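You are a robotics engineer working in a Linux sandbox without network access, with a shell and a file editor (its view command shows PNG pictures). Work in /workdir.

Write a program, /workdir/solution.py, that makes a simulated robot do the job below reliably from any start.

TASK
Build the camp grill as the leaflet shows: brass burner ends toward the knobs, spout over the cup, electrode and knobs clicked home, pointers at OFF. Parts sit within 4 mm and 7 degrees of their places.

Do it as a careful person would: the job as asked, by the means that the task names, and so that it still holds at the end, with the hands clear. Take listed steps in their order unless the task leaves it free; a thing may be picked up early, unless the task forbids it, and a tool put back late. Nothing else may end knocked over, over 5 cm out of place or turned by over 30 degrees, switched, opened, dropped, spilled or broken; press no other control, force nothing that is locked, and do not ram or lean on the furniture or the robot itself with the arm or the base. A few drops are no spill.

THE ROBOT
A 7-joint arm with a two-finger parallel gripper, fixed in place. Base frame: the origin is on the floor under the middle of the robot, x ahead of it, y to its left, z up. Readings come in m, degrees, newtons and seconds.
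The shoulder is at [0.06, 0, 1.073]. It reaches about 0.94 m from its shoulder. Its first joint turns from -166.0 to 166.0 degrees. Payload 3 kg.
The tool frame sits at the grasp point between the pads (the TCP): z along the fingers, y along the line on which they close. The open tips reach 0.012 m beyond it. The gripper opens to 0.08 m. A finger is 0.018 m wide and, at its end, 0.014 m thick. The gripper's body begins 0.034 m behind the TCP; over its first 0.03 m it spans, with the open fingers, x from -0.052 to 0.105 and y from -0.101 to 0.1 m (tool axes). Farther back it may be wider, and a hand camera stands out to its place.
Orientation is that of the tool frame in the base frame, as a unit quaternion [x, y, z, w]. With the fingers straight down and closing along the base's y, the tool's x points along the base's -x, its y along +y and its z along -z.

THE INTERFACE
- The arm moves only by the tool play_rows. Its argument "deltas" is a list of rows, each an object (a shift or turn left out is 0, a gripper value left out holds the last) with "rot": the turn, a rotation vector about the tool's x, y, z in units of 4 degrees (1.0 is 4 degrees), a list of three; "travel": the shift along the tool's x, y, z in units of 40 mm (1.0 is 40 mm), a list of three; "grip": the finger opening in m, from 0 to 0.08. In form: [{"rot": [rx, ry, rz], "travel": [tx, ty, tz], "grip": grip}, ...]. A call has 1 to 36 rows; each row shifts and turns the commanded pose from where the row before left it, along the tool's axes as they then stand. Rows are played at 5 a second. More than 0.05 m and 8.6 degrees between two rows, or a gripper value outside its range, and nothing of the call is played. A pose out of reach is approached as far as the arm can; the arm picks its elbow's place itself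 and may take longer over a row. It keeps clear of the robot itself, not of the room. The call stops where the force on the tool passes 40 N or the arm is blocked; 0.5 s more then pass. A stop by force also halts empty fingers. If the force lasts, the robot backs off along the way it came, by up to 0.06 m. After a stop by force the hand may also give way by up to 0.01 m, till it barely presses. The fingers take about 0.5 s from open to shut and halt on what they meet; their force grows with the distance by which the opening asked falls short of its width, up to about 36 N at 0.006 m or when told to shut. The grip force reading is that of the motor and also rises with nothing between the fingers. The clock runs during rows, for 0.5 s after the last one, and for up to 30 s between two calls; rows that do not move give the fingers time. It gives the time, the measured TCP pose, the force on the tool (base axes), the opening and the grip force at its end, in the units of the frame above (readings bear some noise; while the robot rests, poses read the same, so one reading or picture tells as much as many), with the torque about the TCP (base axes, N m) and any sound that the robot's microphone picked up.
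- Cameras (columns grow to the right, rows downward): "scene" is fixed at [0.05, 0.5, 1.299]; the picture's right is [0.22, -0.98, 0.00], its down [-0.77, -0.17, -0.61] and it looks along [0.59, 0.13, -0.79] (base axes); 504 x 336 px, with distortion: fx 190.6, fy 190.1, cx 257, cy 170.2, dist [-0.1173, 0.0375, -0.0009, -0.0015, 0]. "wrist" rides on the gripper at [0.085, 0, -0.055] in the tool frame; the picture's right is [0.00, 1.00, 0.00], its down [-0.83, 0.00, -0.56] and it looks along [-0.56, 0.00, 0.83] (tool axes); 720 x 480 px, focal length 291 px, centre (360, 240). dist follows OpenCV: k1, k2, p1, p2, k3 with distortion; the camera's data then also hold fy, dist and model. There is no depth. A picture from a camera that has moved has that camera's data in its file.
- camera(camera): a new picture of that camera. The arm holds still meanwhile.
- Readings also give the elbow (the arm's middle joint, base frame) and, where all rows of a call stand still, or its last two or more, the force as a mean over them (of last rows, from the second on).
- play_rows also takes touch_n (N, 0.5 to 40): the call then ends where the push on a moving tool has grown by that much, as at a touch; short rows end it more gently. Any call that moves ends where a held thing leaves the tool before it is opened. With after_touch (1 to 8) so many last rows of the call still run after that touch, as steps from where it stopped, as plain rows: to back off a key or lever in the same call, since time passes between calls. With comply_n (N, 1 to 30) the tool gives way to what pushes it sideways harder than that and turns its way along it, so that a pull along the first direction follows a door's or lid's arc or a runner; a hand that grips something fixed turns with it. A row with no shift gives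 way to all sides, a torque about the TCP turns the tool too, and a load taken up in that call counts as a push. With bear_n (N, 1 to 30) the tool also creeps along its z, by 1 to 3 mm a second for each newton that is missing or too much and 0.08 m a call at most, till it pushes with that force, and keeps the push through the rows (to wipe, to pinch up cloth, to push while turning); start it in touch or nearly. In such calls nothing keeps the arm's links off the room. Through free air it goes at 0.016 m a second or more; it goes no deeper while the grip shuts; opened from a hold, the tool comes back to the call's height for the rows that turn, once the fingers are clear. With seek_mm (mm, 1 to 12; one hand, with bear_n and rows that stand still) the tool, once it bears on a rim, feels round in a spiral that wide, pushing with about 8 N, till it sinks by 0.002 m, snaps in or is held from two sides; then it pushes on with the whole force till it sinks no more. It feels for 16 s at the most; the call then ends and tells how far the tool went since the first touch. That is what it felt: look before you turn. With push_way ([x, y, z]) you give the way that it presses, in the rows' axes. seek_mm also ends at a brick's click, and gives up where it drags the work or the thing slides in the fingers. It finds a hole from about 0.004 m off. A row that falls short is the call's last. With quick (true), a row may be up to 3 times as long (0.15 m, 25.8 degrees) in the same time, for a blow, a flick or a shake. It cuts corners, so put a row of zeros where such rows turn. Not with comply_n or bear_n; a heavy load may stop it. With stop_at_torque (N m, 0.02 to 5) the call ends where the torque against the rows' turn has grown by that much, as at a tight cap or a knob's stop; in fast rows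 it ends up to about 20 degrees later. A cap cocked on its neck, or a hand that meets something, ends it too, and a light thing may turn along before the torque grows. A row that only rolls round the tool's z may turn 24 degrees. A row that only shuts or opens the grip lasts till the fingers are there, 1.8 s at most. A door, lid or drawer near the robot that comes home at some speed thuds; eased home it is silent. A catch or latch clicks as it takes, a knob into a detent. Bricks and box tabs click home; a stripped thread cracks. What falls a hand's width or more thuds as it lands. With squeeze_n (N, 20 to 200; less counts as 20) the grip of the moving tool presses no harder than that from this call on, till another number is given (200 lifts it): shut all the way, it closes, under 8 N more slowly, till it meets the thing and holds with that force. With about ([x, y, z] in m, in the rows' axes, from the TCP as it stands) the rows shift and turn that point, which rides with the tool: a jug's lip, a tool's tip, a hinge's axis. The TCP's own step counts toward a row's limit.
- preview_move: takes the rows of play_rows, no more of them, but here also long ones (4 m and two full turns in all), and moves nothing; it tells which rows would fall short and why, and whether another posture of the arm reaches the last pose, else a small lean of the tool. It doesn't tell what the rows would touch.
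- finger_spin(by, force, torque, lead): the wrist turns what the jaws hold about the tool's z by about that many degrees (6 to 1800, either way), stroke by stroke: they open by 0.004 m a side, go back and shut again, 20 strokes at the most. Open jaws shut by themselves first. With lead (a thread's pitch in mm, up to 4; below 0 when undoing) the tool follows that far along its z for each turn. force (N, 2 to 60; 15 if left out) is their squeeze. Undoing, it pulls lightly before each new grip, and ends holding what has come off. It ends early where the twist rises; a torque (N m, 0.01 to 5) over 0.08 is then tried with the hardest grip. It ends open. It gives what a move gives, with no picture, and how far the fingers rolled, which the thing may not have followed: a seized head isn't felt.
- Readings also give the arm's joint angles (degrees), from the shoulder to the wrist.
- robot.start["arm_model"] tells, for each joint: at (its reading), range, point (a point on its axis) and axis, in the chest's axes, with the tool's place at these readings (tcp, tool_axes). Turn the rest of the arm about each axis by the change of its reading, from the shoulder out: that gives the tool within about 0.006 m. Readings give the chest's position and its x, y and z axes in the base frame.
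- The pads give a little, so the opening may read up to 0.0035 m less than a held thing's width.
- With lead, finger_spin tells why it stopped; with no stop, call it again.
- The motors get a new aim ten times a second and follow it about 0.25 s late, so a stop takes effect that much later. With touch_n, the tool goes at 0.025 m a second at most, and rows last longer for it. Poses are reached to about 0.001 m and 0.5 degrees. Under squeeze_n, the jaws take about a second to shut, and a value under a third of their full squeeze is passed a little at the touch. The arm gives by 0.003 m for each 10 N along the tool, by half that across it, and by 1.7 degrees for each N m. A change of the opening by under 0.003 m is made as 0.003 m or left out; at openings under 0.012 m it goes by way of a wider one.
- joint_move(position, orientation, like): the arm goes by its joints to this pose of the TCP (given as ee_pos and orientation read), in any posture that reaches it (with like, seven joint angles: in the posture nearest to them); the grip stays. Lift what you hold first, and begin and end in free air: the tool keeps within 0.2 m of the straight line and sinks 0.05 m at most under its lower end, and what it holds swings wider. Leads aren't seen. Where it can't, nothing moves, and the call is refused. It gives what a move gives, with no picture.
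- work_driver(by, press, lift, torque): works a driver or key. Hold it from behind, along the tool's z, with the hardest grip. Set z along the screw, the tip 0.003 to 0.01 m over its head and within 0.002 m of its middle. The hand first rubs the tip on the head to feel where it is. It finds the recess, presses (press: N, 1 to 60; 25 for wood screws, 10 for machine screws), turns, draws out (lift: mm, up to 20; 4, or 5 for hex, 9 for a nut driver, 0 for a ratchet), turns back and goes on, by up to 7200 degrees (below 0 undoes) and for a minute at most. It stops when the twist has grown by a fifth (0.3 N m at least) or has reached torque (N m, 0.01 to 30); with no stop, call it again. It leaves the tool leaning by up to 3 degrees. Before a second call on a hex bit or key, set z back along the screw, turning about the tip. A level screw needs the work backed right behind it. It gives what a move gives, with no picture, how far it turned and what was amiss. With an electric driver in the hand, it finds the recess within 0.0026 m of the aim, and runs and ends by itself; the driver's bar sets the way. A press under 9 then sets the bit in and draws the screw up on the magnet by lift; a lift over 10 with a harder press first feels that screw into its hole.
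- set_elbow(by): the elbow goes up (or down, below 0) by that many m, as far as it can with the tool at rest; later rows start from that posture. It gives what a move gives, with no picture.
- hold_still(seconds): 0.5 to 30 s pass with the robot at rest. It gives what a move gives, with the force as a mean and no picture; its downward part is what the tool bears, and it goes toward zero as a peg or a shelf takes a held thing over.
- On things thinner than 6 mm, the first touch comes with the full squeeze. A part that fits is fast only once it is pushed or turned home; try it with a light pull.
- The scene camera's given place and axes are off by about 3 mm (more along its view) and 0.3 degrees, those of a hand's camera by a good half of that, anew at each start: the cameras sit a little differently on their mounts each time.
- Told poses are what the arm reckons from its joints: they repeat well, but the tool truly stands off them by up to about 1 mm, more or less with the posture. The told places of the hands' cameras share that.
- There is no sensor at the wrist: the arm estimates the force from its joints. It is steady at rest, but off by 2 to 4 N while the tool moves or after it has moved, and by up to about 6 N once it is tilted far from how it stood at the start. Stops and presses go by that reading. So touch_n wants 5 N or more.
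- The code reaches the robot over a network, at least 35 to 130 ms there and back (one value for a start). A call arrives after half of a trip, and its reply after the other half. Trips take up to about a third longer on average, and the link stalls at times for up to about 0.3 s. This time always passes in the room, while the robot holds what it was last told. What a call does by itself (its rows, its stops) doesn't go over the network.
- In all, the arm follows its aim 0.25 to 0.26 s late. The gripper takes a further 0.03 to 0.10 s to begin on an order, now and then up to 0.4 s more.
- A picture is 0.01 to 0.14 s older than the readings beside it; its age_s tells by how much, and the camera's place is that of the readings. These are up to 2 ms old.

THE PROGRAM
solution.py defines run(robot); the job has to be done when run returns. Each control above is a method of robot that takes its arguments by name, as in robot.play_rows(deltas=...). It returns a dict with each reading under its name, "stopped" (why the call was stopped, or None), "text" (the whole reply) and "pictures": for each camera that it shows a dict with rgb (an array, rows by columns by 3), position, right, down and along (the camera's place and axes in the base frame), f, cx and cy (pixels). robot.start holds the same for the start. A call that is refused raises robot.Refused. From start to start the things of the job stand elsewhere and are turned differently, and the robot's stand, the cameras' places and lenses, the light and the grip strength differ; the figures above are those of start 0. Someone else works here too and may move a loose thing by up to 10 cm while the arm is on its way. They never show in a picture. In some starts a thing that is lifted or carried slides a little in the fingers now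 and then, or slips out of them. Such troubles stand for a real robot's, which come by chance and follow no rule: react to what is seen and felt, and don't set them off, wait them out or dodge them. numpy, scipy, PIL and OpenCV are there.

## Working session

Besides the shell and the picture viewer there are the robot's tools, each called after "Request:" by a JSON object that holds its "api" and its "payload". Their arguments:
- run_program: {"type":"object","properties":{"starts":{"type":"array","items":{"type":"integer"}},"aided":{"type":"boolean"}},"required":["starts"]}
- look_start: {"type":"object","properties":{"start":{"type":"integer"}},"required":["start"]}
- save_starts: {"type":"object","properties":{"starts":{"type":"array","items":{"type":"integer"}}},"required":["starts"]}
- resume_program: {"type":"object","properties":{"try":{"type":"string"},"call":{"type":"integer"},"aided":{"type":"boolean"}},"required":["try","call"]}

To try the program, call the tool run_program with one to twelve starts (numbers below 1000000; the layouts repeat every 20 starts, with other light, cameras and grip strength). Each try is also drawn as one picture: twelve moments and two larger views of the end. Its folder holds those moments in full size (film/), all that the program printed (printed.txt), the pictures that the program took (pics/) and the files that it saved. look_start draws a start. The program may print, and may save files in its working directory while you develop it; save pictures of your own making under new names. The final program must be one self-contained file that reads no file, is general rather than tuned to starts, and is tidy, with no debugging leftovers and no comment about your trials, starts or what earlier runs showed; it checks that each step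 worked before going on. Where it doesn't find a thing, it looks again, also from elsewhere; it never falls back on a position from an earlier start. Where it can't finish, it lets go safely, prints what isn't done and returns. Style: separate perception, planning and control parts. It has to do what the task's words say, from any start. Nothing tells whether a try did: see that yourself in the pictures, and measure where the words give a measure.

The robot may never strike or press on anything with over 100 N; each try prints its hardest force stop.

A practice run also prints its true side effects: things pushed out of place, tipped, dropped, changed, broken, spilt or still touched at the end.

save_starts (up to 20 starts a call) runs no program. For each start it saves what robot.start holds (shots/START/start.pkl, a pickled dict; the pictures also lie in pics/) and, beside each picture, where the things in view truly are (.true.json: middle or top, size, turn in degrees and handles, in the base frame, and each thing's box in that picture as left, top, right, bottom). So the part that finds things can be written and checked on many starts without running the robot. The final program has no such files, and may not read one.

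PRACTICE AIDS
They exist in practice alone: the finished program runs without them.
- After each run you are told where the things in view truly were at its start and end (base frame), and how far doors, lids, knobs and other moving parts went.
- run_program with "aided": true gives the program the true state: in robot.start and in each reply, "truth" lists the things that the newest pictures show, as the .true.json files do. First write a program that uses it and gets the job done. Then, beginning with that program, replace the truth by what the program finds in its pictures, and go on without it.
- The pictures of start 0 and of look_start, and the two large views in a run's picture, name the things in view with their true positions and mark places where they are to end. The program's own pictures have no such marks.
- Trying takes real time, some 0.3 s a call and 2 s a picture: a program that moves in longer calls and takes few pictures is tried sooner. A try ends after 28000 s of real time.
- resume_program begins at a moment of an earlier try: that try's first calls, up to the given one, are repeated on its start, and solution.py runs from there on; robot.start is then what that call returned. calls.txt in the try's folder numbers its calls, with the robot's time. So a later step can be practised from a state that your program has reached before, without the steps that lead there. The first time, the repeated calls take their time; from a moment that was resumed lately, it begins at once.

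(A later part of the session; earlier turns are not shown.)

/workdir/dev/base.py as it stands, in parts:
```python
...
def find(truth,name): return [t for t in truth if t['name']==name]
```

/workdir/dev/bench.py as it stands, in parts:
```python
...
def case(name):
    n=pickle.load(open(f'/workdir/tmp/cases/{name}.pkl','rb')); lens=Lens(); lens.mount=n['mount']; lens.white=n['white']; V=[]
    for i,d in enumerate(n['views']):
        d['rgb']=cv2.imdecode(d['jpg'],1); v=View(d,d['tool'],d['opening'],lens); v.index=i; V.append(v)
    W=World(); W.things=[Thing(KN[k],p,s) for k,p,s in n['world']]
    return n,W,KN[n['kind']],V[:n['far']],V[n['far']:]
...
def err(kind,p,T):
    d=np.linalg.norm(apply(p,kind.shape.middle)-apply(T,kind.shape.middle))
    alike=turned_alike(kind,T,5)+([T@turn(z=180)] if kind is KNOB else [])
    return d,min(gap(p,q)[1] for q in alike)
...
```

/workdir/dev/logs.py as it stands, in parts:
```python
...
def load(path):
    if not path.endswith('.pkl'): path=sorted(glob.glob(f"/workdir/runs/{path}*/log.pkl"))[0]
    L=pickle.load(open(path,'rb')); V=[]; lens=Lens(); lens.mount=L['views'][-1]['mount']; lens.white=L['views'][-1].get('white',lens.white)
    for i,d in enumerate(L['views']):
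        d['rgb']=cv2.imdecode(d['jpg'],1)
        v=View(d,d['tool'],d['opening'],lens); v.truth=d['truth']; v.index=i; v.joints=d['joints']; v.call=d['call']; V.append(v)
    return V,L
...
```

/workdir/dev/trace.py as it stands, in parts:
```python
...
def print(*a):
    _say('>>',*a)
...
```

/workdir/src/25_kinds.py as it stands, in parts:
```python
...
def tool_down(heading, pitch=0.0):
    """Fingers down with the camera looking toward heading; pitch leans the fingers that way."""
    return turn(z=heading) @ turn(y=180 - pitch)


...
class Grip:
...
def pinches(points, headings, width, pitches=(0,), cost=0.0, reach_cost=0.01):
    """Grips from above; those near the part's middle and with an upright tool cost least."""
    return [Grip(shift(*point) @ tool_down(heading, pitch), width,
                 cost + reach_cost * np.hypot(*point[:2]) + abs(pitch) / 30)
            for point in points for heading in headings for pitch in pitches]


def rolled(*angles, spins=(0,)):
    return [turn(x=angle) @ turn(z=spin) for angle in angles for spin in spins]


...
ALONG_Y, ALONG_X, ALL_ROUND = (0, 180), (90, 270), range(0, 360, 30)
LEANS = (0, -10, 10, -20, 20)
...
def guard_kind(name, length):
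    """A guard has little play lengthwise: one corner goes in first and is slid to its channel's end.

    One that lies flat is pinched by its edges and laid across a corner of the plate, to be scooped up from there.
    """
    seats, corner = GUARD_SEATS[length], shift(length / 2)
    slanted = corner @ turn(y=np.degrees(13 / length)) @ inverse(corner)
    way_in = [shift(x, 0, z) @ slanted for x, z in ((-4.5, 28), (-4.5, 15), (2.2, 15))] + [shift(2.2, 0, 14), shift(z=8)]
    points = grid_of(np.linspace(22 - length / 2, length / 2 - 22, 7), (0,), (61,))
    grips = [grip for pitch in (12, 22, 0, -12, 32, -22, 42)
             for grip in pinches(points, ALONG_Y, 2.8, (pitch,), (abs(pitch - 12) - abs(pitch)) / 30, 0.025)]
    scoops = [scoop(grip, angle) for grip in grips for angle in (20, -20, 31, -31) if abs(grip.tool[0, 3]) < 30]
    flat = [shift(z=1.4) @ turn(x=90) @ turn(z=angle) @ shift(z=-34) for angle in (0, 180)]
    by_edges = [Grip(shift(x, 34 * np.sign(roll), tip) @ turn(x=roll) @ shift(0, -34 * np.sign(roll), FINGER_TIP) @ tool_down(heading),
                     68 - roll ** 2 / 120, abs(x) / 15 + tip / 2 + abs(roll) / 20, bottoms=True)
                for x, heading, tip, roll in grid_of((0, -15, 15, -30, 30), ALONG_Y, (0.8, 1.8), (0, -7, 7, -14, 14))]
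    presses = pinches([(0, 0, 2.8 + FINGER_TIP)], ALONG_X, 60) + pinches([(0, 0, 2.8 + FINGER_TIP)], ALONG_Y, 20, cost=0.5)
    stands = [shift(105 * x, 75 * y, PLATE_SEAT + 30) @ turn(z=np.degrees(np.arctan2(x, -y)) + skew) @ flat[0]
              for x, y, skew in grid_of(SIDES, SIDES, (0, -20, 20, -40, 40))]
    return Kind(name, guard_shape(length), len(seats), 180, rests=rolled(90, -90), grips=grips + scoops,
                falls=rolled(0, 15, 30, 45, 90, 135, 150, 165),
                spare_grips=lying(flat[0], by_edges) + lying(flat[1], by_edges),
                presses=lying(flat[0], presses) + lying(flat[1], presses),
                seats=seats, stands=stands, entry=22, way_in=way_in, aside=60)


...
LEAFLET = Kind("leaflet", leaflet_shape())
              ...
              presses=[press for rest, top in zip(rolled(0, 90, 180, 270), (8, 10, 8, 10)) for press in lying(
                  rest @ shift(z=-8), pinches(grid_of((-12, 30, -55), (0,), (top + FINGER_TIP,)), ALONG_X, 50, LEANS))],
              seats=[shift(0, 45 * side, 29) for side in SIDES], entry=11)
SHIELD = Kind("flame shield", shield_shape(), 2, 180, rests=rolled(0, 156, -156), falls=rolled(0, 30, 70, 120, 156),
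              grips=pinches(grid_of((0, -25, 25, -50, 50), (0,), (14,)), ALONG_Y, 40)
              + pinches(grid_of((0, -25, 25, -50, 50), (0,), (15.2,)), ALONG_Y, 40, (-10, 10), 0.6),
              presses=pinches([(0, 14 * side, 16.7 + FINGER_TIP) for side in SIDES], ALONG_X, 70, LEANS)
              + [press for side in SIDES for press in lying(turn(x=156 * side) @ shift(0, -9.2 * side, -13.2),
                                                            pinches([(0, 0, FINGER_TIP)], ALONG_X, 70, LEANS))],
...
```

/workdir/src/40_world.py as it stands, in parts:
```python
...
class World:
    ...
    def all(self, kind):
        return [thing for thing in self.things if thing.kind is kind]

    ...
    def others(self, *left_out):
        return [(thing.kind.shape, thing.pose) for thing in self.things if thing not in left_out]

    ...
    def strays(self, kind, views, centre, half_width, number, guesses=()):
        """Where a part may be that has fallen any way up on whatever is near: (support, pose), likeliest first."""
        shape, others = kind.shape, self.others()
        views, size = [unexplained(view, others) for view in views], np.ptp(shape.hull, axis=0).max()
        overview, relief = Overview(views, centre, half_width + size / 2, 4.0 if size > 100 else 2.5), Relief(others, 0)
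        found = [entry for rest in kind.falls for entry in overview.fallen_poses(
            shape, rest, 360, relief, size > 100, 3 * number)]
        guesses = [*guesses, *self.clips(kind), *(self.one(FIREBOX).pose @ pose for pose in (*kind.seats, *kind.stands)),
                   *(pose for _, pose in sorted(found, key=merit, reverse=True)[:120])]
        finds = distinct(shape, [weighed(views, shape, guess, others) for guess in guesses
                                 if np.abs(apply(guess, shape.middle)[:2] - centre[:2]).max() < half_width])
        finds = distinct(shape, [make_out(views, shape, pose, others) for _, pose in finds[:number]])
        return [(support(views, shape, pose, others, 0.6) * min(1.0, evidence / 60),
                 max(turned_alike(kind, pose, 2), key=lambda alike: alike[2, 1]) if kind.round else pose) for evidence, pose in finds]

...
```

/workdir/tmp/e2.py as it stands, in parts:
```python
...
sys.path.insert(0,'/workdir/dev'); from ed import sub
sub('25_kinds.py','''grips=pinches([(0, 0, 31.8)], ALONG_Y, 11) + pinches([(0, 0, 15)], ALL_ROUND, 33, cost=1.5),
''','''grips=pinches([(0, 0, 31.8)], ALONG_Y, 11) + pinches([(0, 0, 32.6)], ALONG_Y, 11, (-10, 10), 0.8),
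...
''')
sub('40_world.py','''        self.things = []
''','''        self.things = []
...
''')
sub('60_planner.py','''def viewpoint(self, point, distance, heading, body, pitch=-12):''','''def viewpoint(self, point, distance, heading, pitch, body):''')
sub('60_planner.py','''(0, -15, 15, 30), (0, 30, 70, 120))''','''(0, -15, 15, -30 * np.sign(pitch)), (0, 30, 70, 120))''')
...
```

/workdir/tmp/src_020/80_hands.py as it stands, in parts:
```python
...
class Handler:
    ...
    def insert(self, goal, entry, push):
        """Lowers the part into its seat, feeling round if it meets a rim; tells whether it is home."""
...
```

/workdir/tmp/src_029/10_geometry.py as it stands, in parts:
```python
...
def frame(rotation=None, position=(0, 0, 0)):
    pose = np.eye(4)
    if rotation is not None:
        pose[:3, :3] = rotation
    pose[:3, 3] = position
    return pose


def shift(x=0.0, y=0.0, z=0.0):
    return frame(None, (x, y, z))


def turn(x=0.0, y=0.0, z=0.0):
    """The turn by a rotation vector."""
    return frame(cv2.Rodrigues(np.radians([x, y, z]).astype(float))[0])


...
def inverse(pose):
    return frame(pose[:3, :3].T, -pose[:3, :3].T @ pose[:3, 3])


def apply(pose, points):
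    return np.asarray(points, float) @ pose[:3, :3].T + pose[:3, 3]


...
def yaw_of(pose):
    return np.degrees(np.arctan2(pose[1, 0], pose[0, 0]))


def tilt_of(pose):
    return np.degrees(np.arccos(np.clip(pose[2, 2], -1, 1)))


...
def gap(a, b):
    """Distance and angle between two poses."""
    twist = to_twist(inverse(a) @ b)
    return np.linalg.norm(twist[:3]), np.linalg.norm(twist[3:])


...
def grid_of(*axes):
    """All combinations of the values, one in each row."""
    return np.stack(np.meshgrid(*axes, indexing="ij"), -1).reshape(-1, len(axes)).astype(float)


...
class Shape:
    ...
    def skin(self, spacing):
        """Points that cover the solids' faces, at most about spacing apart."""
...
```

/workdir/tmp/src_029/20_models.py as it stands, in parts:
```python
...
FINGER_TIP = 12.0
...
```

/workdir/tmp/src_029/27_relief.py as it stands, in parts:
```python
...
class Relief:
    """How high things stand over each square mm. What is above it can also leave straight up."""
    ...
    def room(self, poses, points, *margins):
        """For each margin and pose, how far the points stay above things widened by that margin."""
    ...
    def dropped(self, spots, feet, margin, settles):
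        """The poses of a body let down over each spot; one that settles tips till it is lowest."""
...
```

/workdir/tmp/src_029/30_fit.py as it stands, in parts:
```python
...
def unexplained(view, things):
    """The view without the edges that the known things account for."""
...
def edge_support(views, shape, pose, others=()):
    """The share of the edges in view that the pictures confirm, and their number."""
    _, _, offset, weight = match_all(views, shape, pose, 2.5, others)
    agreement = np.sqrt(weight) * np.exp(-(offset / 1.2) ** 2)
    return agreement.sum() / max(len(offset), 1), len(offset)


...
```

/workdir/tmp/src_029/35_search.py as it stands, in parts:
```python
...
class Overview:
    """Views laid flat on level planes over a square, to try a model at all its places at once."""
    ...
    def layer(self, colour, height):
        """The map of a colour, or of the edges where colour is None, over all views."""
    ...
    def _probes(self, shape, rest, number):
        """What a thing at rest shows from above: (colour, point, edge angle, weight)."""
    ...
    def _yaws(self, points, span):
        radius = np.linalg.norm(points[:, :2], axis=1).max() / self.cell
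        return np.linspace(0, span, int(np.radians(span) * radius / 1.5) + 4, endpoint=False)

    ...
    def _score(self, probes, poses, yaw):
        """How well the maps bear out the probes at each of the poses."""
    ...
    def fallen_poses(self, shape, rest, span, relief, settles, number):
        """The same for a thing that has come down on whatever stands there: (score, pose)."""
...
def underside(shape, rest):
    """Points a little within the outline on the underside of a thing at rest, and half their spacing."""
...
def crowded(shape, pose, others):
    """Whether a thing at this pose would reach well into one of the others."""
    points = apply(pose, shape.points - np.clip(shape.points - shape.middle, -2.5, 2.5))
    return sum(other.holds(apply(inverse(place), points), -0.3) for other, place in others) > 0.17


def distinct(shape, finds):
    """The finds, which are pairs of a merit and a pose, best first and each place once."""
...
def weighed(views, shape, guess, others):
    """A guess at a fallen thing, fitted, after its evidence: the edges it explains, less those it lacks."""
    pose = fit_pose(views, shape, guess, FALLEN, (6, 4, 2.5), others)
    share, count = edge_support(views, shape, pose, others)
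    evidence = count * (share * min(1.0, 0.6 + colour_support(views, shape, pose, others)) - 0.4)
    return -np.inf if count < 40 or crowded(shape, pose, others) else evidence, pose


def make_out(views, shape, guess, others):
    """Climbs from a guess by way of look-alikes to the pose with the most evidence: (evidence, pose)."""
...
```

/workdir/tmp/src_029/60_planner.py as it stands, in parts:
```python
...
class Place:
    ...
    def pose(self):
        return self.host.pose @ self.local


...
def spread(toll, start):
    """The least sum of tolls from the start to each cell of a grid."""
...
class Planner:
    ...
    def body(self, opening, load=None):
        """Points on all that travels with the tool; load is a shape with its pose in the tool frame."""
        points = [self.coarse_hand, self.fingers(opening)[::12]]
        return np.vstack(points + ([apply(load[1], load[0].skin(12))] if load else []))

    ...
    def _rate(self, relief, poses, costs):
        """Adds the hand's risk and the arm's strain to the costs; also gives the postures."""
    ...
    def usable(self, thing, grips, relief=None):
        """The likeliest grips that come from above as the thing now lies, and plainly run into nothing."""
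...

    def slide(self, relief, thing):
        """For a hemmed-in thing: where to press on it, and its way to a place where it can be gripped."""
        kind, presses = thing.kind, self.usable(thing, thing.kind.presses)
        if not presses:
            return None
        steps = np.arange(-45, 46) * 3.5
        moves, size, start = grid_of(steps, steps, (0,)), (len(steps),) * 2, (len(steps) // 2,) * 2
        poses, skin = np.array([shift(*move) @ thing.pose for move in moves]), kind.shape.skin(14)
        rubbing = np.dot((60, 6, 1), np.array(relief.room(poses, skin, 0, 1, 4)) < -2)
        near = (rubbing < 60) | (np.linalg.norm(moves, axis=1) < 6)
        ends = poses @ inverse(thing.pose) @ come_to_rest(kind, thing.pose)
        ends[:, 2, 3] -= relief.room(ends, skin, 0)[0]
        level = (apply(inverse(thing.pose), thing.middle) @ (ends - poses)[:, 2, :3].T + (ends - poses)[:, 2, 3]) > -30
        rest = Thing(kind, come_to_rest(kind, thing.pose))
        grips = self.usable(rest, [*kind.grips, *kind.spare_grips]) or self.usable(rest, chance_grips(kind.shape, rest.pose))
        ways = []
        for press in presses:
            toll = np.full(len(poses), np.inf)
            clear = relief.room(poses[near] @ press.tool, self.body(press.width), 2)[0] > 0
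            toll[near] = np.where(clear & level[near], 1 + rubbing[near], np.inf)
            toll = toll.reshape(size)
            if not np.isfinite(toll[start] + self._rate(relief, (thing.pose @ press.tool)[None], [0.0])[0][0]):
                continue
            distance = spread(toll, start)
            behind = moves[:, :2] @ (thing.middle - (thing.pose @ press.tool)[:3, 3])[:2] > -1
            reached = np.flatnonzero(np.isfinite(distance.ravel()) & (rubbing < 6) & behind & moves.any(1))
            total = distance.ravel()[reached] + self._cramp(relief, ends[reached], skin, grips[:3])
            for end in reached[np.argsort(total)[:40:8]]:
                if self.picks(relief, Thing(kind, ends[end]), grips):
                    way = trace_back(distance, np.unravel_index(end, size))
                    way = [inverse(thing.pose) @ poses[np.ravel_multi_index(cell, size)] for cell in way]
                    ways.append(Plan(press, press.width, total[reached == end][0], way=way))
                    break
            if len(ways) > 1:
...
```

```bash
cd /workdir/dev; export OMP_NUM_THREADS=1; grep -h "stray\|plan \|>> " ../runs/031_start9/trace.txt | tail -12 | sed 's/array//g; s/  */ /g' | cut -c1-150;  grep -h "stray\|plan \|>> " ../runs/031_start17/trace.txt | tail -12 | sed 's/array//g; s/  */ /g' | cut -c1-150; cat mkcases2.py; cat pb.py
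```

```text
[217|v41] stray short wind guard [('-0.23', ([596.6, 84.9, 783.4]), '-45 110')] TRUE [([0.288, 0.37, 0.834], 47.0, 0), ([0.73, 0.235, 0.778], -45.0, 0
[231|v44] stray short wind guard [('0.54', ([681.9, 418.9, 807.1]), '-47 127')] TRUE [([0.288, 0.37, 0.834], 47.0, 0), ([0.73, 0.235, 0.778], -45.0, 0
[231|v44] plan short wind guard ('0.3 o16.8 w2.8', ([ 0., 0., 61.]), 'h-45', 'p12', None, ('firebox', 1, 0))
[236|v45] plan short wind guard ('0.3 o16.8 w2.8', ([ 0., 0., 61.]), 'h-45', 'p12', None, ('firebox', 1, 0))
[241|v46] plan short wind guard ('0.3 o16.8 w2.8', ([ 0., 0., 61.]), 'h-45', 'p12', None, ('firebox', 1, 0))
[273|v52] >> short wind guard in place
[282|v54] plan short wind guard None
[282|v54] plan short wind guard None
[282|v54] >> the short wind guard can't be gripped where it lies
[297|v57] >> WRITTEN OFF short wind guard
[312|v60] stray flame shield [('-0.03', ([436. , 205.9, 823.8]), '50 21'), ('-0.35', ([547.5, 349.5, 797. ]), '48 29')] TRUE [([0.629, 0.106, 0.753], 
[350|v69] >> the grill is built
[160|v29] >> let go on purpose: short wind guard
[176|v32] stray short wind guard [('0.90', ([573.3, 307.3, 755.1]), '90 82'), ('0.64', ([551.3, 433.3, 757.5]), '137 147'), ('0.00', ([536.6, 175.2, 7
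[189|v35] stray short wind guard [('0.83', ([573.2, 307.2, 755.1]), '90 82')] TRUE [([0.401, 0.451, 0.834], -45.0, 0), ([0.659, 0.234, 0.778], -45.0, 
[189|v35] plan short wind guard ('0.3 o16.8 w2.8', ([ 0., 0., 61.]), 'h-45', 'p12', None, ('firebox', 0, 0))
[194|v36] plan short wind guard ('0.3 o16.8 w2.8', ([ 0., 0., 61.]), 'h-45', 'p12', None, ('firebox', 0, 0))
[198|v37] plan short wind guard ('0.3 o16.8 w2.8', ([ 0., 0., 61.]), 'h-45', 'p12', None, ('firebox', 0, 0))
[230|v43] >> short wind guard in place
[238|v45] plan short wind guard None
[238|v45] plan short wind guard None
[238|v45] >> the short wind guard can't be gripped where it lies
[254|v48] >> WRITTEN OFF short wind guard
[282|v54] >> the grill is built
# mkcases2.py RUN... : cases from the drops of a drop-harness or real run
from data import *
import re
KN={k.name:k for k in KD.values()}
for run in sys.argv[1:]:
    f=sorted(glob.glob(f'/workdir/runs/{run}*/trace.txt'))[0]; T=open(f).read().split('\n'); L=pickle.load(open(f.replace('trace.txt','log.pkl'),'rb')); num=0; run=f.split('/')[-2]
    for i,l in enumerate(T):
        m=re.match(r'\[(\d+)\|v(\d+)\] RECOVER (let go on purpose|a part slipped).*\[ *(.*?)\]',l)
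        if not m: continue
        v=int(m.group(2)); w=L['views'][v]
        if 'load' not in w: continue
        kind=KN[w['load'][0]]; mids=[apply(p,kind.shape.middle) for k,p,s in w['world'] if k==kind.name]; far=L['views'][v+1:v+4]
        c=[t for x in far[::-1] for t in x['truth'] or [] if KD.get(t['name']) is kind and all(np.linalg.norm(np.array(t['centre'])*1e3-q)>8 for q in mids)]
        if not c or c[0]['centre'][2]<.7: continue
        at=np.array(m.group(4).split(),float); t=min(c,key=lambda t:np.linalg.norm(np.array(t['centre'])*1e3-at)); ctr=np.array(t['centre'])*1e3
        def same(x): return any(u['name']==t['name'] and np.linalg.norm(np.array(u['centre'])*1e3-ctr)<2 for u in x['truth'] or [])
        close=[x for x in L['views'][v+4:v+30] if same(x) and 'load' not in x and np.linalg.norm((x['tool']@NOMINAL_MOUNT)[:3,3]-ctr)<215 and apply(inverse(x['tool']@NOMINAL_MOUNT),ctr)[2]>.85*np.linalg.norm((x['tool']@NOMINAL_MOUNT)[:3,3]-ctr)][:2]
        n=dict(kind=kind.name,at=at,point=np.array([*at[:2],760]),far=3,close=2,truth=t,world=far[-1]['world'],views=far+(close+far)[:2],mount=L['views'][-1]['mount'],white=L['views'][-1]['white'],arm=(L['start']['arm_model'],L['start']['chest position']),name=f"{run[:3]}_{run[9:]}_{num}"); num+=1
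        pickle.dump(n,open(f"/workdir/tmp/cases/{n['name']}.pkl",'wb')); fb=[p for k,p,s in n['world'] if k=='firebox'][0]
        print(n['name'],kind.name[:7],apply(inverse(fb),ctr).round().astype(int).tolist(),t['tilt'],len(close))
# pb.py [pattern...] : plans for the fallen parts of the saved cases, in a world as it would be at that step
from bench import *
def staged(W,kind):
    fb=W.one(FIREBOX)
    for k in ORDER[:ORDER.index(kind)]:
        W.things=[t for t in W.things if t.kind is not k]+[Thing(k,fb.pose@s,i) for i,s in enumerate(k.seats)]
    W.things=[t for t in W.things if not(t.kind is kind and t.seat is None and (tilt_of(t.pose)>3 or t in W.lying_on(fb)))]
    W.things=[t for t in W.things if not(t.kind.grips and t.seat is None and t.kind is not ELECTRODE and (tilt_of(t.pose)>3 or t in W.lying_on(fb)))]
    return W
def settled(kind,pose):
    r=max(kind.rests,key=lambda r:(pose[:3,:3]@r[2,:3])[2]); top=pose[:3,:3]@r[2,:3]; low=apply(pose,kind.shape.hull)[:,2].min(); m=apply(pose,kind.shape.middle)
    return shift(*m[:2])@resting_on(low,kind.shape,turn(*unit(np.cross(top,UP))*np.degrees(np.arccos(min(1,top[2]))))@pose)
def play(P,W,t,show=True):
    out=[]
    for _ in range(5):
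        p=P.best_plan(t)
        if p is None: return out+['NOGRIP']
        tool=t.pose@p.grip.tool
        if p.way is not None:
            end=t.pose@p.way[-1]; out.append('slide%.0f'%gap(t.pose,end)[0]); t.pose=end
            t.pose=come_to_rest(t.kind,end); t.pose[2,3]-=P.relief(t).room(t.pose,t.kind.shape.skin(14),0)[0][0]
            continue
        out.append('flip '*bool(p.swing)+'%s(%.1f w%.0f+%.0f p%.0f)'%('seat' if p.place.seat is not None else p.place.host.kind.name[:7]+'%.0f'%tilt_of(p.place.pose),p.cost,p.grip.width,p.opening-p.grip.width,180-tilt_of(tool)))
        if p.place.seat is not None: return out
        t.pose=p.place.pose if p.place.host.kind is FIREBOX else shift(z=(p.place.host.pose@shift(z=p.place.host.kind.floor))[2,3]-apply(p.place.pose,t.kind.shape.hull)[:,2].min())@settled(t.kind,p.place.pose)
    return out+['LOOP']
def setup(name):
    n=pickle.load(open(f'/workdir/tmp/cases/{name}.pkl','rb')); kind=KN[n['kind']]
    W=World(); W.things=[Thing(KN[k],p,s) for k,p,s in n['world']]; staged(W,kind)
    t=Thing(kind,pickle.load(open(f'/workdir/tmp/true/{name}.pkl','rb')))
    W.things=[o for o in W.things if not(o.kind is kind and overlap(kind.shape,o.pose,t.pose))]+[t]
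    return n,W,Planner(Kinematics(*n['arm']),W),t
def one(name):
    n,W,P,t=setup(name); t0=time.process_time(); s=f"{name:9s} {t.kind.name[:5]} T{n['truth']['tilt']:<3d} {apply(inverse(W.one(FIREBOX).pose),t.middle).round().astype(int).tolist()} "
    if crowded(t.kind.shape,t.pose,W.others(t)): return s+'crowded'
    return s+' '.join(play(P,W,t))+' %.0fs'%(time.process_time()-t0)
if __name__=='__main__':
    cv2.setNumThreads(1)
    with mp.Pool(2) as Q:
        for s in Q.imap(one,names(sys.argv[1:])): print(s,flush=True)
```

```bash
cd /workdir/dev; export OMP_NUM_THREADS=1; python3 mkcases2.py 031_start1 031_start3 031_start8 031_start9 031_start14 031_start17; cat mktrue.py; python3 mv.py 3 0.62 031_start1:26 031_start1:27 031_start9:53 031_start9:54 031_start17:44 031_start17:45
```

```text
031_1_0 long wi [-94, 156, 1] 90 2
031_1_1 short w [221, 119, 15] 87 2
031_1_2 short w [-302, -15, 5] 90 2
031_3_0 long wi [300, -141, 43] 3 2
031_3_1 short w [-314, -101, 38] 0 2
031_3_2 short w [-128, -3, 104] 9 2
031_8_0 long wi [-107, -351, 38] 0 2
031_8_1 short w [-157, 277, 38] 0 2
031_8_2 short w [129, 0, 93] 0 2
031_9_0 long wi [0, 99, 94] 0 2
031_9_1 short w [152, -244, 44] 6 0
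031_14_0 long wi [-274, 200, 37] 0 2
031_14_1 short w [372, 108, 38] 0 2
031_14_2 short w [129, 2, 93] 0 2
031_17_0 long wi [0, 98, 94] 0 2
031_17_1 short w [224, 118, 15] 82 2
from bench import *
def one(name):
    n,W,kind,far,close=case(name); t=n['truth']; c=shift(*np.array(t['centre'])*1e3); back=shift(*-kind.shape.middle); V=far+close; O=W.others()
    G=[turn(z=a)@turn(x=t['tilt'])@turn(z=b) for a in range(0,360,4) for b in (range(0,360,4) if t['tilt']>1 else (0,))]
    lim=2.1 if t['tilt']>1 else 2.1
    G=[g for g in G if abs(wrap(2*(yaw_of(g)-t['yaw'])))<2*lim or (abs(g[2,0])>.9 and abs(wrap(4*(yaw_of(g@turn(z=90))-t['yaw'])))<4*lim)]
    if kind in (BURNER,SHIELD,LONG_GUARD,SHORT_GUARD): G=[g for g in G if abs(g[2,0])<.7]
    def ev(p,V,reach=2.5):
        _,_,off,w=match_all(V,kind.shape,p,reach,O); return (np.sqrt(w)*np.exp(-(off/(reach/2))**2)-.3).sum()*(.4+colour_support(V,kind.shape,p,O)*(kind in(BURNER,)))
    G=sorted((c@g@back for g in G),key=lambda p:-ev(p,close,4))[:8]
    G=[fit_pose(V,kind.shape,g,(.3,.3,.3,1,1,1),(4,3,2,2),O) for g in G]
    p=max(G,key=lambda p:ev(p,V)); pickle.dump(p,open(f'/workdir/tmp/true/{name}.pkl','wb'))
    U=[unexplained(v,O) for v in V]
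    return f"{name:9s} {kind.name[:5]} T{t['tilt']:<4d} t{tilt_of(p):.0f} d{np.linalg.norm(apply(p,kind.shape.middle)-c[:3,3]):.1f} far %.2f %d"%edge_support(U[:3],kind.shape,p,O)+' close %.2f %d'%edge_support(U[3:],kind.shape,p,O)+' col %.2f %.2f'%(colour_support(far,kind.shape,p,O),colour_support(close,kind.shape,p,O))
if __name__=='__main__':
    os.makedirs('/workdir/tmp/true',exist_ok=True); cv2.setNumThreads(1)
    with mp.Pool(2) as P:
        for s in P.imap(one,names(sys.argv[1:])): print(s,flush=True)
```

View /workdir/tmp/a.png

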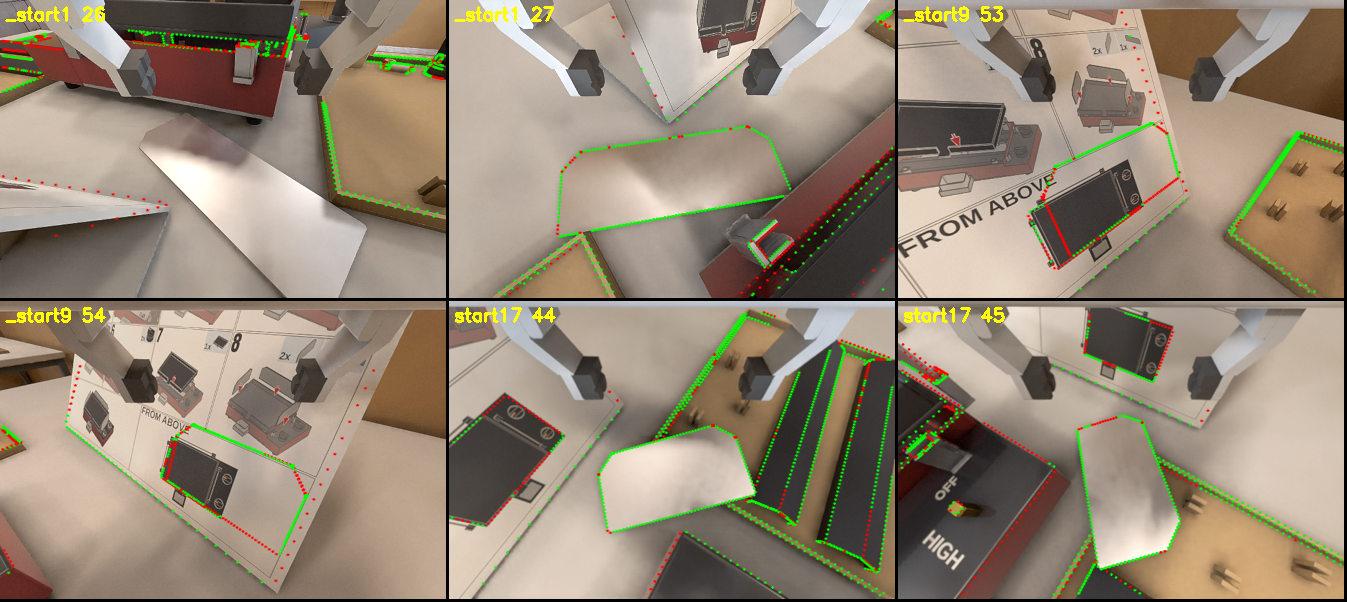

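```bash
cd /workdir/dev; export OMP_NUM_THREADS=1; cat bench.py; python3 mktrue.py 031_ 028_ | cut -c1-100; grep -h "stray" ../runs/031_start9/trace.txt | sed 's/array//g; s/  */ /g; s/TRUE.*//' | cut -c1-190
```

```text
# bench.py [pattern...] : finding of fallen parts on the saved cases
from data import *
import multiprocessing as mp, os
KN={k.name:k for k in KD.values()}
def case(name):
    n=pickle.load(open(f'/workdir/tmp/cases/{name}.pkl','rb')); lens=Lens(); lens.mount=n['mount']; lens.white=n['white']; V=[]
    for i,d in enumerate(n['views']):
        d['rgb']=cv2.imdecode(d['jpg'],1); v=View(d,d['tool'],d['opening'],lens); v.index=i; V.append(v)
    W=World(); W.things=[Thing(KN[k],p,s) for k,p,s in n['world']]
    return n,W,KN[n['kind']],V[:n['far']],V[n['far']:]
def names(pats):
    out=[]
    for f in sorted(glob.glob('/workdir/tmp/cases/*.pkl')):
        nm=os.path.basename(f)[:-4]; n=pickle.load(open(f,'rb'))
        if n['close'] and (not pats or any(p==nm or (not p[0].isdigit() and p in n['kind']) for p in pats)): out.append((n['kind'],nm))
    return [nm for _,nm in sorted(out)]
def err(kind,p,T):
    d=np.linalg.norm(apply(p,kind.shape.middle)-apply(T,kind.shape.middle))
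    alike=turned_alike(kind,T,5)+([T@turn(z=180)] if kind is KNOB else [])
    return d,min(gap(p,q)[1] for q in alike)
def one(name):
    n,W,kind,far,close=case(name); T=pickle.load(open(f'/workdir/tmp/true/{name}.pkl','rb')); t0=time.process_time()
    D=[p for q,p in W.strays(kind,far,n['point'],170,4)]; O=W.others(); U=[unexplained(v,O) for v in far]
    s=f"{name[4:]:6s} {kind.name[:5]} T{n['truth']['tilt']:<4d}E{weighed(U,kind.shape,T,O)[0]:.0f} "+' '.join('[%.0f %.2f d%.0f]'%(weighed(U,kind.shape,p,O)[0],support(U,kind.shape,p,O,.6),err(kind,p,T)[0]) for p in D[:2])
    near=[k for k,p in enumerate(D) if err(kind,p,T)[0]<45]
    if near:
        q,p=W.strays(kind,close+far,apply(D[near[0]],kind.shape.middle),45,1,[D[near[0]]])[0]; d,a=err(kind,p,T); s+=' #%d -> %.2f d%.1f a%.0f'%(near[0],q,d,a)+' BAD'*int(d>2.5 or a>8)
        pickle.dump(p,open(f'/workdir/tmp/poses/{name}.pkl','wb'))
    else: s+=' MISSED'
    return s+f' {time.process_time()-t0:.0f}s'
if __name__=='__main__':
    os.makedirs('/workdir/tmp/poses',exist_ok=True); cv2.setNumThreads(1)
    with mp.Pool(2) as P:
        for s in P.imap(one,names(sys.argv[1:])): print(s,flush=True)
[125|v23] stray long wind guard [('0.81', ([288.6, 370.1, 834.8]), '47 0'), ('0.63', ([140.9, 341. , 770.1]), '136 19'), ('0.52', ([279.3, 367.5, 753.3]), '47 169')] 
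[139|v26] stray long wind guard [('0.79', ([288.6, 370. , 834.7]), '47 0')] 
[178|v32] stray short wind guard [('0.59', ([689.8, 412.5, 782.3]), '-48 145'), ('0.45', ([645.3, 83. , 774.7]), '-46 67'), ('0.30', ([613.6, 123.8, 788.6]), '-46 54')] 
[191|v35] stray short wind guard [('0.57', ([689.5, 425.5, 798.5]), '132 29')] 
[205|v38] stray short wind guard [('-0.46', ([657.9, 69.8, 761.6]), '135 96')] 
[217|v41] stray short wind guard [('-0.23', ([596.6, 84.9, 783.4]), '-45 110')] 
[231|v44] stray short wind guard [('0.54', ([681.9, 418.9, 807.1]), '-47 127')] 
[312|v60] stray flame shield [('-0.03', ([436. , 205.9, 823.8]), '50 21'), ('-0.35', ([547.5, 349.5, 797. ]), '48 29')] 
```

```bash
cd /workdir/dev; export OMP_NUM_THREADS=1; sed -i "s/any(p==nm or/any(nm.startswith(p) or/" bench.py; python3 mktrue.py 031_ 028_ | cut -c1-60 | awk '{printf "%s %s %s %s | ",$1,$2,$4,$5}'; echo; grep DROP ../runs/031_start9/trace.txt; python3 mv.py 3 0.62 031_start9:30 031_start9:31 031_start9:32
```

```text
028_1_1 burne t0 d0.5 | 028_1_2 burne t0 d0.8 | 028_3_1 burne t84 d0.9 | 028_3_2 burne t89 d0.5 | 028_5_1 burne t0 d1.2 | 028_5_2 burne t17 d1.0 | 028_8_1 burne t97 d0.6 | 028_8_2 burne t98 d0.9 | 028_1_0 elect t91 d0.8 | 028_3_0 elect t1 d0.9 | 028_5_0 elect t90 d0.9 | 028_8_0 elect t0 d1.2 | 028_1_3 flame t20 d0.8 | 028_1_4 flame t0 d0.5 | 028_3_3 flame t19 d0.9 | 028_3_4 flame t4 d0.7 | 028_5_3 flame t1 d0.7 | 028_5_4 flame t1 d0.8 | 028_8_3 flame t1 d1.1 | 028_8_4 flame t0 d0.9 | 028_1_5 greas t0 d0.9 | 028_3_5 greas t65 d0.6 | 028_5_5 greas t21 d1.0 | 028_8_5 greas t1 d0.7 | 028_1_6 knob t77 d0.8 | 028_1_7 knob t0 d0.4 | 028_3_6 knob t1 d0.6 | 028_3_7 knob t1 d0.4 | 028_5_6 knob t132 d0.5 | 028_5_7 knob t90 d0.8 | 028_8_6 knob t1 d0.6 | 031_14_0 long t0 d0.6 | 031_17_0 long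 t1 d0.8 | 031_1_0 long t91 d0.2 | 031_3_0 long t3 d0.8 | 031_8_0 long t0 d0.5 | 031_9_0 long t0 d1.1 | 031_14_1 short t1 d1.1 | 031_14_2 short t0 d1.4 | 031_17_1 short t82 d0.4 | 031_1_1 short t87 d0.9 | 031_1_2 short t90 d1.0 | 031_3_1 short t0 d0.9 | 031_3_2 short t9 d0.5 | 031_8_1 short t0 d0.8 | 031_8_2 short t2 d0.6 | 031_9_1 short t6 d0.5 | 
[104|v20] DROP long wind guard 0.97 [288.4 368.4 858.6]
[160|v29] DROP short wind guard 0.36 [636.8 251.4 811. ]
```

View /workdir/tmp/a.png

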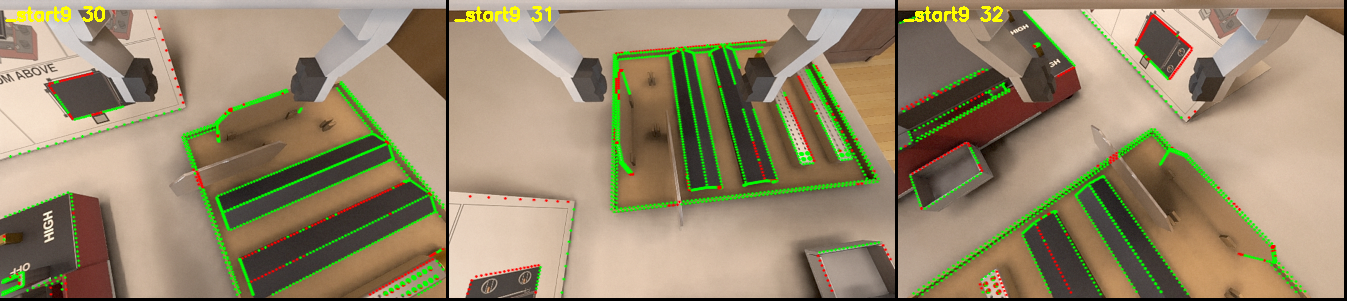

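```bash
cd /workdir/dev; export OMP_NUM_THREADS=1; cat > t1.py <<'EOF'
from bench import *
for name in sys.argv[1:]:
    n,W,kind,far,close=case(name); T=pickle.load(open(f'/workdir/tmp/true/{name}.pkl','rb')); O=W.others(); U=[unexplained(v,O) for v in far]; shape=kind.shape
    e,p=weighed(U,shape,T,O); print(name,'truth evidence %.0f'%e,np.round(edge_support(U,shape,p,O),2),'crowded',crowded(shape,p,O),np.round(err(kind,p,T),1))
    size=np.ptp(shape.hull,axis=0).max(); ov=Overview(U,n['point'],170+size/2,4.0); R=Relief(O,0)
    found=sorted([e for rest in kind.falls for e in ov.fallen_poses(shape,rest,360,R,True,12)],key=merit,reverse=True)
    print(' top score %.2f'%found[0][0],'near:',[(k,'%.2f'%s,np.round(err(kind,p,T)).tolist(),'%.0f'%weighed(U,shape,p,O)[0]) for k,(s,p) in enumerate(found) if err(kind,p,T)[0]<35][:6])
    D=W.strays(kind,far,n['point'],170,4); print(' ',[('%.2f'%q,'%.0f'%weighed(U,shape,p,O)[0],apply(p,shape.middle).round().tolist(),round(tilt_of(p))) for q,p in D])
EOF
python3 t1.py 031_9_1 031_3_1 031_8_1 031_14_1
```

```text
031_9_1 truth evidence 230 [  0.73 694.  ] crowded False [0.1 0. ]
 top score 0.93 near: [(70, '0.54', [32.0, 6.0], '-117')]
  [('0.59', '82', [690.0, 412.0, 782.0], 145), ('0.45', '51', [645.0, 83.0, 775.0], 67), ('0.30', '21', [614.0, 124.0, 789.0], 54), ('0.31', '33', [698.0, 419.0, 839.0], 86)]
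031_3_1 truth evidence 278 [  0.79 714.  ] crowded False [0.2 0.1]
 top score 0.94 near: [(20, '0.79', [15.0, 90.0], '-23'), (23, '0.78', [10.0, 112.0], '-97'), (25, '0.77', [31.0, 96.0], '-34'), (27, '0.77', [27.0, 90.0], '-27'), (28, '0.76', [27.0, 112.0], '-105'), (32, '0.75', [27.0, 111.0], '-93')]
  [('0.79', '279', [768.0, 286.0, 779.0], 0), ('0.55', '42', [748.0, 217.0, 754.0], 104), ('0.37', '40', [628.0, 153.0, 771.0], 126), ('0.28', '26', [582.0, 161.0, 778.0], 8)]
031_8_1 truth evidence 298 [  0.86 651.  ] crowded False [0.1 0.1]
 top score 1.15 near: [(5, '0.97', [34.0, 128.0], '-inf'), (39, '0.70', [22.0, 0.0], '11'), (50, '0.67', [27.0, 129.0], '-14'), (70, '0.63', [25.0, 70.0], '-44')]
  [('0.86', '297', [733.0, 161.0, 779.0], 0), ('0.78', '162', [666.0, 86.0, 748.0], 92), ('0.72', '121', [674.0, 81.0, 758.0], 70)]
031_14_1 truth evidence 236 [  0.79 607.  ] crowded False [0.2 0.1]
 top score 1.12 near: [(10, '0.89', [29.0, 112.0], '-45'), (14, '0.86', [18.0, 112.0], '-72'), (34, '0.75', [30.0, 97.0], '-41'), (37, '0.74', [31.0, 91.0], '-32'), (42, '0.71', [19.0, 91.0], '-9'), (69, '0.61', [19.0, 1.0], '3')]
  [('0.79', '236', [661.0, 252.0, 779.0], 0), ('0.68', '106', [634.0, 190.0, 754.0], 106), ('0.64', '82', [588.0, 144.0, 776.0], 108), ('0.19', '21', [588.0, 161.0, 793.0], 145)]
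```

```bash
cd /workdir/dev; export OMP_NUM_THREADS=1; grep -n "def hides" -A16 ../src/10_geometry.py; cat ../src/27_relief.py
```

```text
190:    def hides(self, eye, points, margin=-0.25):
191-        """Which points lie behind the solids, grown by margin, as seen from eye."""
192-        hidden = np.zeros(len(points), bool)
193-        rays = (points - eye).astype(np.float32)
194-        spans = np.maximum(np.linalg.norm(rays, axis=1), 1e-6)
195-        nearest = np.clip(rays @ (self.middle - eye) / spans ** 2, 0, 1)[:, None] * rays + eye - self.middle
196-        if not (np.linalg.norm(nearest, axis=1) < np.linalg.norm(self.hull - self.middle, axis=1).max() + 1).any():
197-            return hidden
198-        for planes in self.planes:
199-            room = (margin - planes[:, 3] - planes[:, :3] @ eye).astype(np.float32)[:, None]
200-            rate = planes[:, :3].astype(np.float32) @ rays.T
201-            rate[rate == 0] = 1e-9
202-            share = room / rate
203-            enter = np.where(rate < 0, share, 0).max(0)
204-            leave = np.where(rate > 0, share, 1).min(0)
205-            hidden |= np.maximum(enter, 0) < np.minimum(leave, 1)
206-        return hidden
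# ----------------------------------------------------------------------------
# Geometry: free space above the table
# ----------------------------------------------------------------------------

class Relief:
    """How high things stand over each square mm. What is above it can also leave straight up."""

    BORDER = 90

    def __init__(self, things, heading):
        local = [(shape, turn(z=-heading) @ pose) for shape, pose in things]
        outline = np.vstack([apply(pose, shape.hull) for shape, pose in local])[:, :2]
        corner = outline.min(0) - self.BORDER
        self.to_map = shift(*-corner) @ turn(z=-heading)
        heights = np.full((outline.max(0) + self.BORDER - corner).astype(int), TABLE_TOP, np.float32)
        for shape, pose in things:
            for planes, corners in zip(shape.planes, shape.corners):
                self._stamp(heights, planes @ inverse(self.to_map @ pose), apply(self.to_map @ pose, corners))
        self.maps = {0: heights}

    @staticmethod
    def _stamp(heights, planes, corners):
        low, high = np.floor(corners.min(0)).astype(int), np.ceil(corners.max(0)).astype(int) + 1
        x, y = np.ogrid[low[0]:high[0], low[1]:high[1]]
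        top, bottom = corners[:, 2].max() + 0 * (x + y), corners[:, 2].min() + 0 * (x + y)
        for a, b, c, d in planes:
            level = (0.3 * np.hypot(a, b) - d - a * x - b * y) / (c if abs(c) > 1e-6 else 1e-6)
            top, bottom = (np.minimum(top, level), bottom) if c > -1e-6 else (top, np.maximum(bottom, level))
        patch = heights[low[0]:high[0], low[1]:high[1]]
        patch[:] = np.maximum(patch, np.where(top >= bottom, top, 0))

    def _heights(self, x, y, margin):
        """The height at these places of the map, with all things widened by the margin."""
        if margin not in self.maps:
            self.maps[margin] = cv2.dilate(self.maps[0], np.ones((2 * margin + 1,) * 2, np.uint8))
        rows, columns = self.maps[0].shape
        return self.maps[margin].take(np.clip(x + 0.5, 0, rows - 1).astype(np.int32) * columns
                                      + np.clip(y + 0.5, 0, columns - 1).astype(np.int32))

    def room(self, poses, points, *margins):
        """For each margin and pose, how far the points stay above things widened by that margin."""
        poses, points = (self.to_map @ np.reshape(poses, (-1, 4, 4))).astype(np.float32), np.float32(points).T
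        rooms = []
        for some in np.array_split(poses, len(poses) * points.shape[1] // 200000 + 1):
            x, y, z = (some[:, :3, :3] @ points + some[:, :3, 3:]).transpose(1, 0, 2)
            rooms.append([(z - self._heights(x, y, margin)).min(1) for margin in margins])
        return np.hstack(rooms)

    def dropped(self, spots, feet, margin, settles):
        """The poses of a body let down over each spot; one that settles tips till it is lowest."""
        centres = np.float32(apply(self.to_map, np.c_[spots, np.zeros(len(spots))])).T
        offsets, feet = np.float32(feet @ self.to_map[:3, :3].T), np.float32(feet)
        lifts = self._heights(offsets[:, :1] + centres[0], offsets[:, 1:2] + centres[1], margin) - feet[:, 2:]
        heights, slopes = lifts.max(0), np.zeros((len(spots), 2), np.float32)
        uneven = np.flatnonzero(np.ptp(lifts + feet[:, 2:], axis=0) > 2 if settles else [])
        lifts, along = lifts[:, uneven], np.float32(np.linalg.svd(feet[:, :2])[2])
        for step, way in product((0.3, 0.2, 0.1, 0.05, 0.025), (along[0], -along[0], along[1], -along[1])):
            tipped_lifts = lifts - (feet[:, :2] @ (step * way))[:, None]
            lower = tipped_lifts.max(0) < heights[uneven] - 0.1
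            lifts[:, lower] = tipped_lifts[:, lower]
            heights[uneven[lower]] = lifts[:, lower].max(0)
            slopes[uneven[lower]] += step * way
        poses = np.tile(np.eye(4), (len(spots), 1, 1))
        poses[:, :3, 3] = np.c_[spots, heights]
        if len(uneven):
            poses[uneven, :3, :3] = Rotation.from_rotvec(np.c_[slopes[uneven, ::-1] * (1, -1), 0 * uneven]).as_matrix()
        return poses
```

```bash
cd /workdir/dev; export OMP_NUM_THREADS=1; cat > t2.py <<'EOF'
from bench import *
name='031_9_1'
n,W,kind,far,close=case(name); T=pickle.load(open(f'/workdir/tmp/true/{name}.pkl','rb')); O=W.others(); U=[unexplained(v,O) for v in far]; shape=kind.shape
ov=Overview(U,n['point'],170+65,4.0); R=Relief(O,0); rest=frame(); rest=shift(*-apply(rest,shape.middle))@rest
probes,(feet,sp)=ov._probes(shape,rest,60),underside(shape,rest); m=apply(T,shape.middle); yaw=yaw_of(T); print(m,yaw,len(probes),sp,ov._yaws(feet,360)[:3])
print('true score',ov._score(probes,np.array([T@inverse(rest)]),np.radians(yaw)))
for dy in (-4,-2,0,2,4):
    P=R.dropped(np.array([(m+dy*T[:3,1])[:2]]),apply(turn(z=yaw),feet),sp,True)@turn(z=yaw); print(dy,P[0,:3,3].round(1),round(tilt_of(P[0]),1),ov._score(probes,P,np.radians(yaw)))
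print([('%.2f'%s,apply(p,shape.middle).round().tolist(),round(yaw_of(p))) for s,p in ov.fallen_poses(shape,frame(),360,R,True,12)])
L=ov.layer(None,int(4*round((m[2]+34)/4))); M=ov.layer(None,748); cv2.imwrite('/workdir/tmp/a.png',cv2.resize(np.hstack([np.abs(L),np.abs(M)])*255,None,fx=4,fy=4))
EOF
python3 t2.py
```

```text
[642.34 246.03 784.37] -44.32214501032241 53 3 [ 0.    5.62 11.25]
true score [0.36]
-4 [639.5 243.2 783.8] 5.7 [0.38]
-2 [640.9 244.6 783.8] 5.7 [0.41]
0 [642.3 246.  783.8] 5.7 [0.36]
2 [643.7 247.5 783.8] 5.7 [0.3]
4 [645.1 248.9 783.8] 5.7 [0.2]
[('0.61', [663.0, 142.0, 790.0], 135), ('0.61', [655.0, 118.0, 778.0], -45), ('0.59', [587.0, 130.0, 793.0], -45), ('0.58', [687.0, 182.0, 788.0], -45), ('0.56', [567.0, 106.0, 778.0], -45), ('0.56', [611.0, 158.0, 789.0], 135), ('0.56', [727.0, 358.0, 830.0], 39), ('0.55', [751.0, 366.0, 774.0], 34), ('0.55', [603.0, 114.0, 793.0], -45), ('0.54', [623.0, 182.0, 790.0], -45), ('0.54', [655.0, 218.0, 778.0], -45), ('0.51', [559.0, 226.0, 774.0], 45)][ WARN:0@3.164] global loadsave.cpp:1063 imwrite_ Unsupported depth image for selected encoder is fallbacked to CV_8U.
```

```bash
cd /workdir; cat > tmp/e1.py <<'EOF'
import sys; sys.path.insert(0,'/workdir/dev'); from ed import sub
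sub('40_world.py','''        shape, others = kind.shape, self.others()
        views, size = [unexplained(view, others) for view in views], np.ptp(shape.hull, axis=0).max()
        overview, relief = Overview(views, centre, half_width + size / 2, 4.0 if size > 100 else 2.5), Relief(others, 0)
''','''        def borne(finds):
            return distinct(shape, [find for find in finds if relief.room(find[1], shape.skin(6), 4)[0, 0] < 12])

        shape, others, relief = kind.shape, self.others(), Relief(self.others(*self.all(LEAFLET)), 0)
        views, size = [unexplained(view, others) for view in views], np.ptp(shape.hull, axis=0).max()
        overview = Overview(views, centre, half_width + size / 2, 4.0 if size > 100 else 2.5)
''')
sub('40_world.py','''        finds = distinct(shape, [weighed(views, shape, guess, others) for guess in guesses
                                 if np.abs(apply(guess, shape.middle)[:2] - centre[:2]).max() < half_width])
        finds = distinct(shape, [make_out(views, shape, pose, others) for _, pose in finds[:number]])
''','''        finds = borne(weighed(views, shape, guess, others) for guess in guesses
                      if np.abs(apply(guess, shape.middle)[:2] - centre[:2]).max() < half_width)
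        finds = borne(make_out(views, shape, pose, others) for _, pose in finds[:number])
''')
sub('25_kinds.py','''    presses = pinches([(0, 0, 2.8 + FINGER_TIP)], ALONG_X, 60) + pinches([(0, 0, 2.8 + FINGER_TIP)], ALONG_Y, 20, cost=0.5)
''','''    presses = presses_on([(0, 0, 2.8)], ALONG_X, 60) + presses_on(
        grid_of(np.linspace(22 - length / 2, length / 2 - 22, 5), (0,), (2.8,)), ALL_ROUND, 14, 0.5)
''')
sub('25_kinds.py','''def rolled(*angles''','''def presses_on(points, headings, opening, cost=0.0):
    """Poses with the fingertips resting on these points."""
    return [Grip(shift(*point) @ tool_down(heading, pitch) @ shift(-7 * np.sign(pitch), 0, -FINGER_TIP), opening,
                 cost + np.hypot(*point[:2]) / 100 + abs(pitch) / 30)
            for point in points for heading in headings for pitch in (0, -15, 15, -30, 30, 42)]


def rolled(*angles''')
EOF
python3 tmp/e1.py; grep -n "def skin" -A14 src/10_geometry.py; cd dev; python3 - <<'EOF'
from data import *
for pitch in (20,-20):
    T=tool_down(0,pitch); print(pitch,[ (x,apply(T,(x,0,12))[2].round(1)) for x in (-9,9)])
EOF
```

```text
212:    def skin(self, spacing):
213-        """Points that cover the solids' faces, at most about spacing apart."""
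214-        points = []
215-        for corners in self.corners:
216-            for a, b, c in corners[ConvexHull(corners).simplices]:
217-                counts = [int(np.linalg.norm(end - a) / spacing) + 2 for end in (b, c)]
218-                shares = grid_of(*(np.linspace(0, 1, count) for count in counts))
219-                shares[shares.sum(1) > 1] /= shares[shares.sum(1) > 1].sum(1, keepdims=True)
220-                points.append(a + shares @ [b - a, c - a])
221-        points = np.vstack(points)
222-        return points[np.unique(np.round(points / (0.7 * spacing)), axis=0, return_index=True)[1]]
20 [(-9, np.float64(-8.2)), (9, np.float64(-14.4))]
-20 [(-9, np.float64(-14.4)), (9, np.float64(-8.2))]
```

```bash
cd /workdir; sed -n 209,212p src/10_geometry.py; cat > tmp/e1.py <<'EOF'
import sys; sys.path.insert(0,'/workdir/dev'); from ed import sub
sub('25_kinds.py','shift(-7 * np.sign(pitch), 0, -FINGER_TIP)','shift(-8 * np.sign(pitch), 0, -FINGER_TIP)')
sub('25_kinds.py','''pinches(grid_of((-12, 30, -55), (0,), (top + FINGER_TIP,)), ALONG_X, 50, LEANS))],''','''presses_on(grid_of((-12, 30, -55), (0,), (top,)), ALONG_X, 50)
                  + presses_on(grid_of((-85, -45, 20, 60), (0,), (top,)), ALL_ROUND, 2, 1.0))],''')
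sub('60_planner.py','''        kind, presses = thing.kind, self.usable(thing, thing.kind.presses)
        if not presses:
            return None
''','''        kind, presses = thing.kind, self.presses(relief, thing)
        if not presses:
            return None
''')
sub('60_planner.py','''            toll = toll.reshape(size)
            if not np.isfinite(toll[start] + self._rate(relief, (thing.pose @ press.tool)[None], [0.0])[0][0]):
                continue
            distance = spread(toll, start)
            behind = moves[:, :2] @ (thing.middle - (thing.pose @ press.tool)[:3, 3])[:2] > -1
''','''            distance = spread(toll.reshape(size), start)
            behind = (moves @ thing.pose[:3, 1] * press.tool[1, 3] < 1) | (kind is not SHIELD)
''')
sub('60_planner.py','''    def slide(self, relief, thing):
        """For a hemmed-in thing''','''    def presses(self, relief, thing):
        """A few unlike ways to rest the fingertips on the thing, best first."""
        chosen = []
        for press in self.usable(thing, thing.kind.presses):
            tool = thing.pose @ press.tool
            if (len(chosen) < 10 and all(np.hypot(*gap(press.tool, other.tool)) > 25 for other in chosen)
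                    and relief.room(tool, self.body(press.width), 2)[0, 0] > 0
                    and np.isfinite(self._rate(relief, tool[None], [0.0])[0][0])):
                chosen.append(press)
        return chosen

    def slide(self, relief, thing):
        """For a hemmed-in thing''')
EOF
python3 tmp/e1.py; cd dev; export OMP_NUM_THREADS=1; python3 pb.py 031_1_ 031_17_1 025_5_0 028_3_2
```

```text
        """The share of the points that lie in the solids, grown by margin."""
        return np.any([(planes[:, :3] @ points.T + planes[:, 3:]).max(0) < margin for planes in self.planes], 0).mean()

    def skin(self, spacing):
028_3_2   burne T90  [-129, 55, 10] cooking90(14.9 w16+14 p0) cooking42(16.9 w17+14 p19) seat(1.4 w20+14 p0) 47s
025_5_0   long  T66  [-234, 142, 15] slide8 firebox90(6.4 w68+14 p0) seat(5.9 w72+14 p60) 15s
031_1_0   long  T90  [-94, 155, 1] slide102 firebox90(7.6 w68+14 p0) seat(5.7 w72+14 p60) 14s
031_17_1  short T82  [224, 118, 15] NOGRIP 22s
031_1_1   short T87  [221, 118, 16] slide53 firebox90(7.6 w68+14 p0) seat(6.0 w72+14 p60) 15s
031_1_2   short T90  [-302, -16, 4] firebox90(7.3 w68+14 p0) seat(6.0 w72+14 p60) 3s
```

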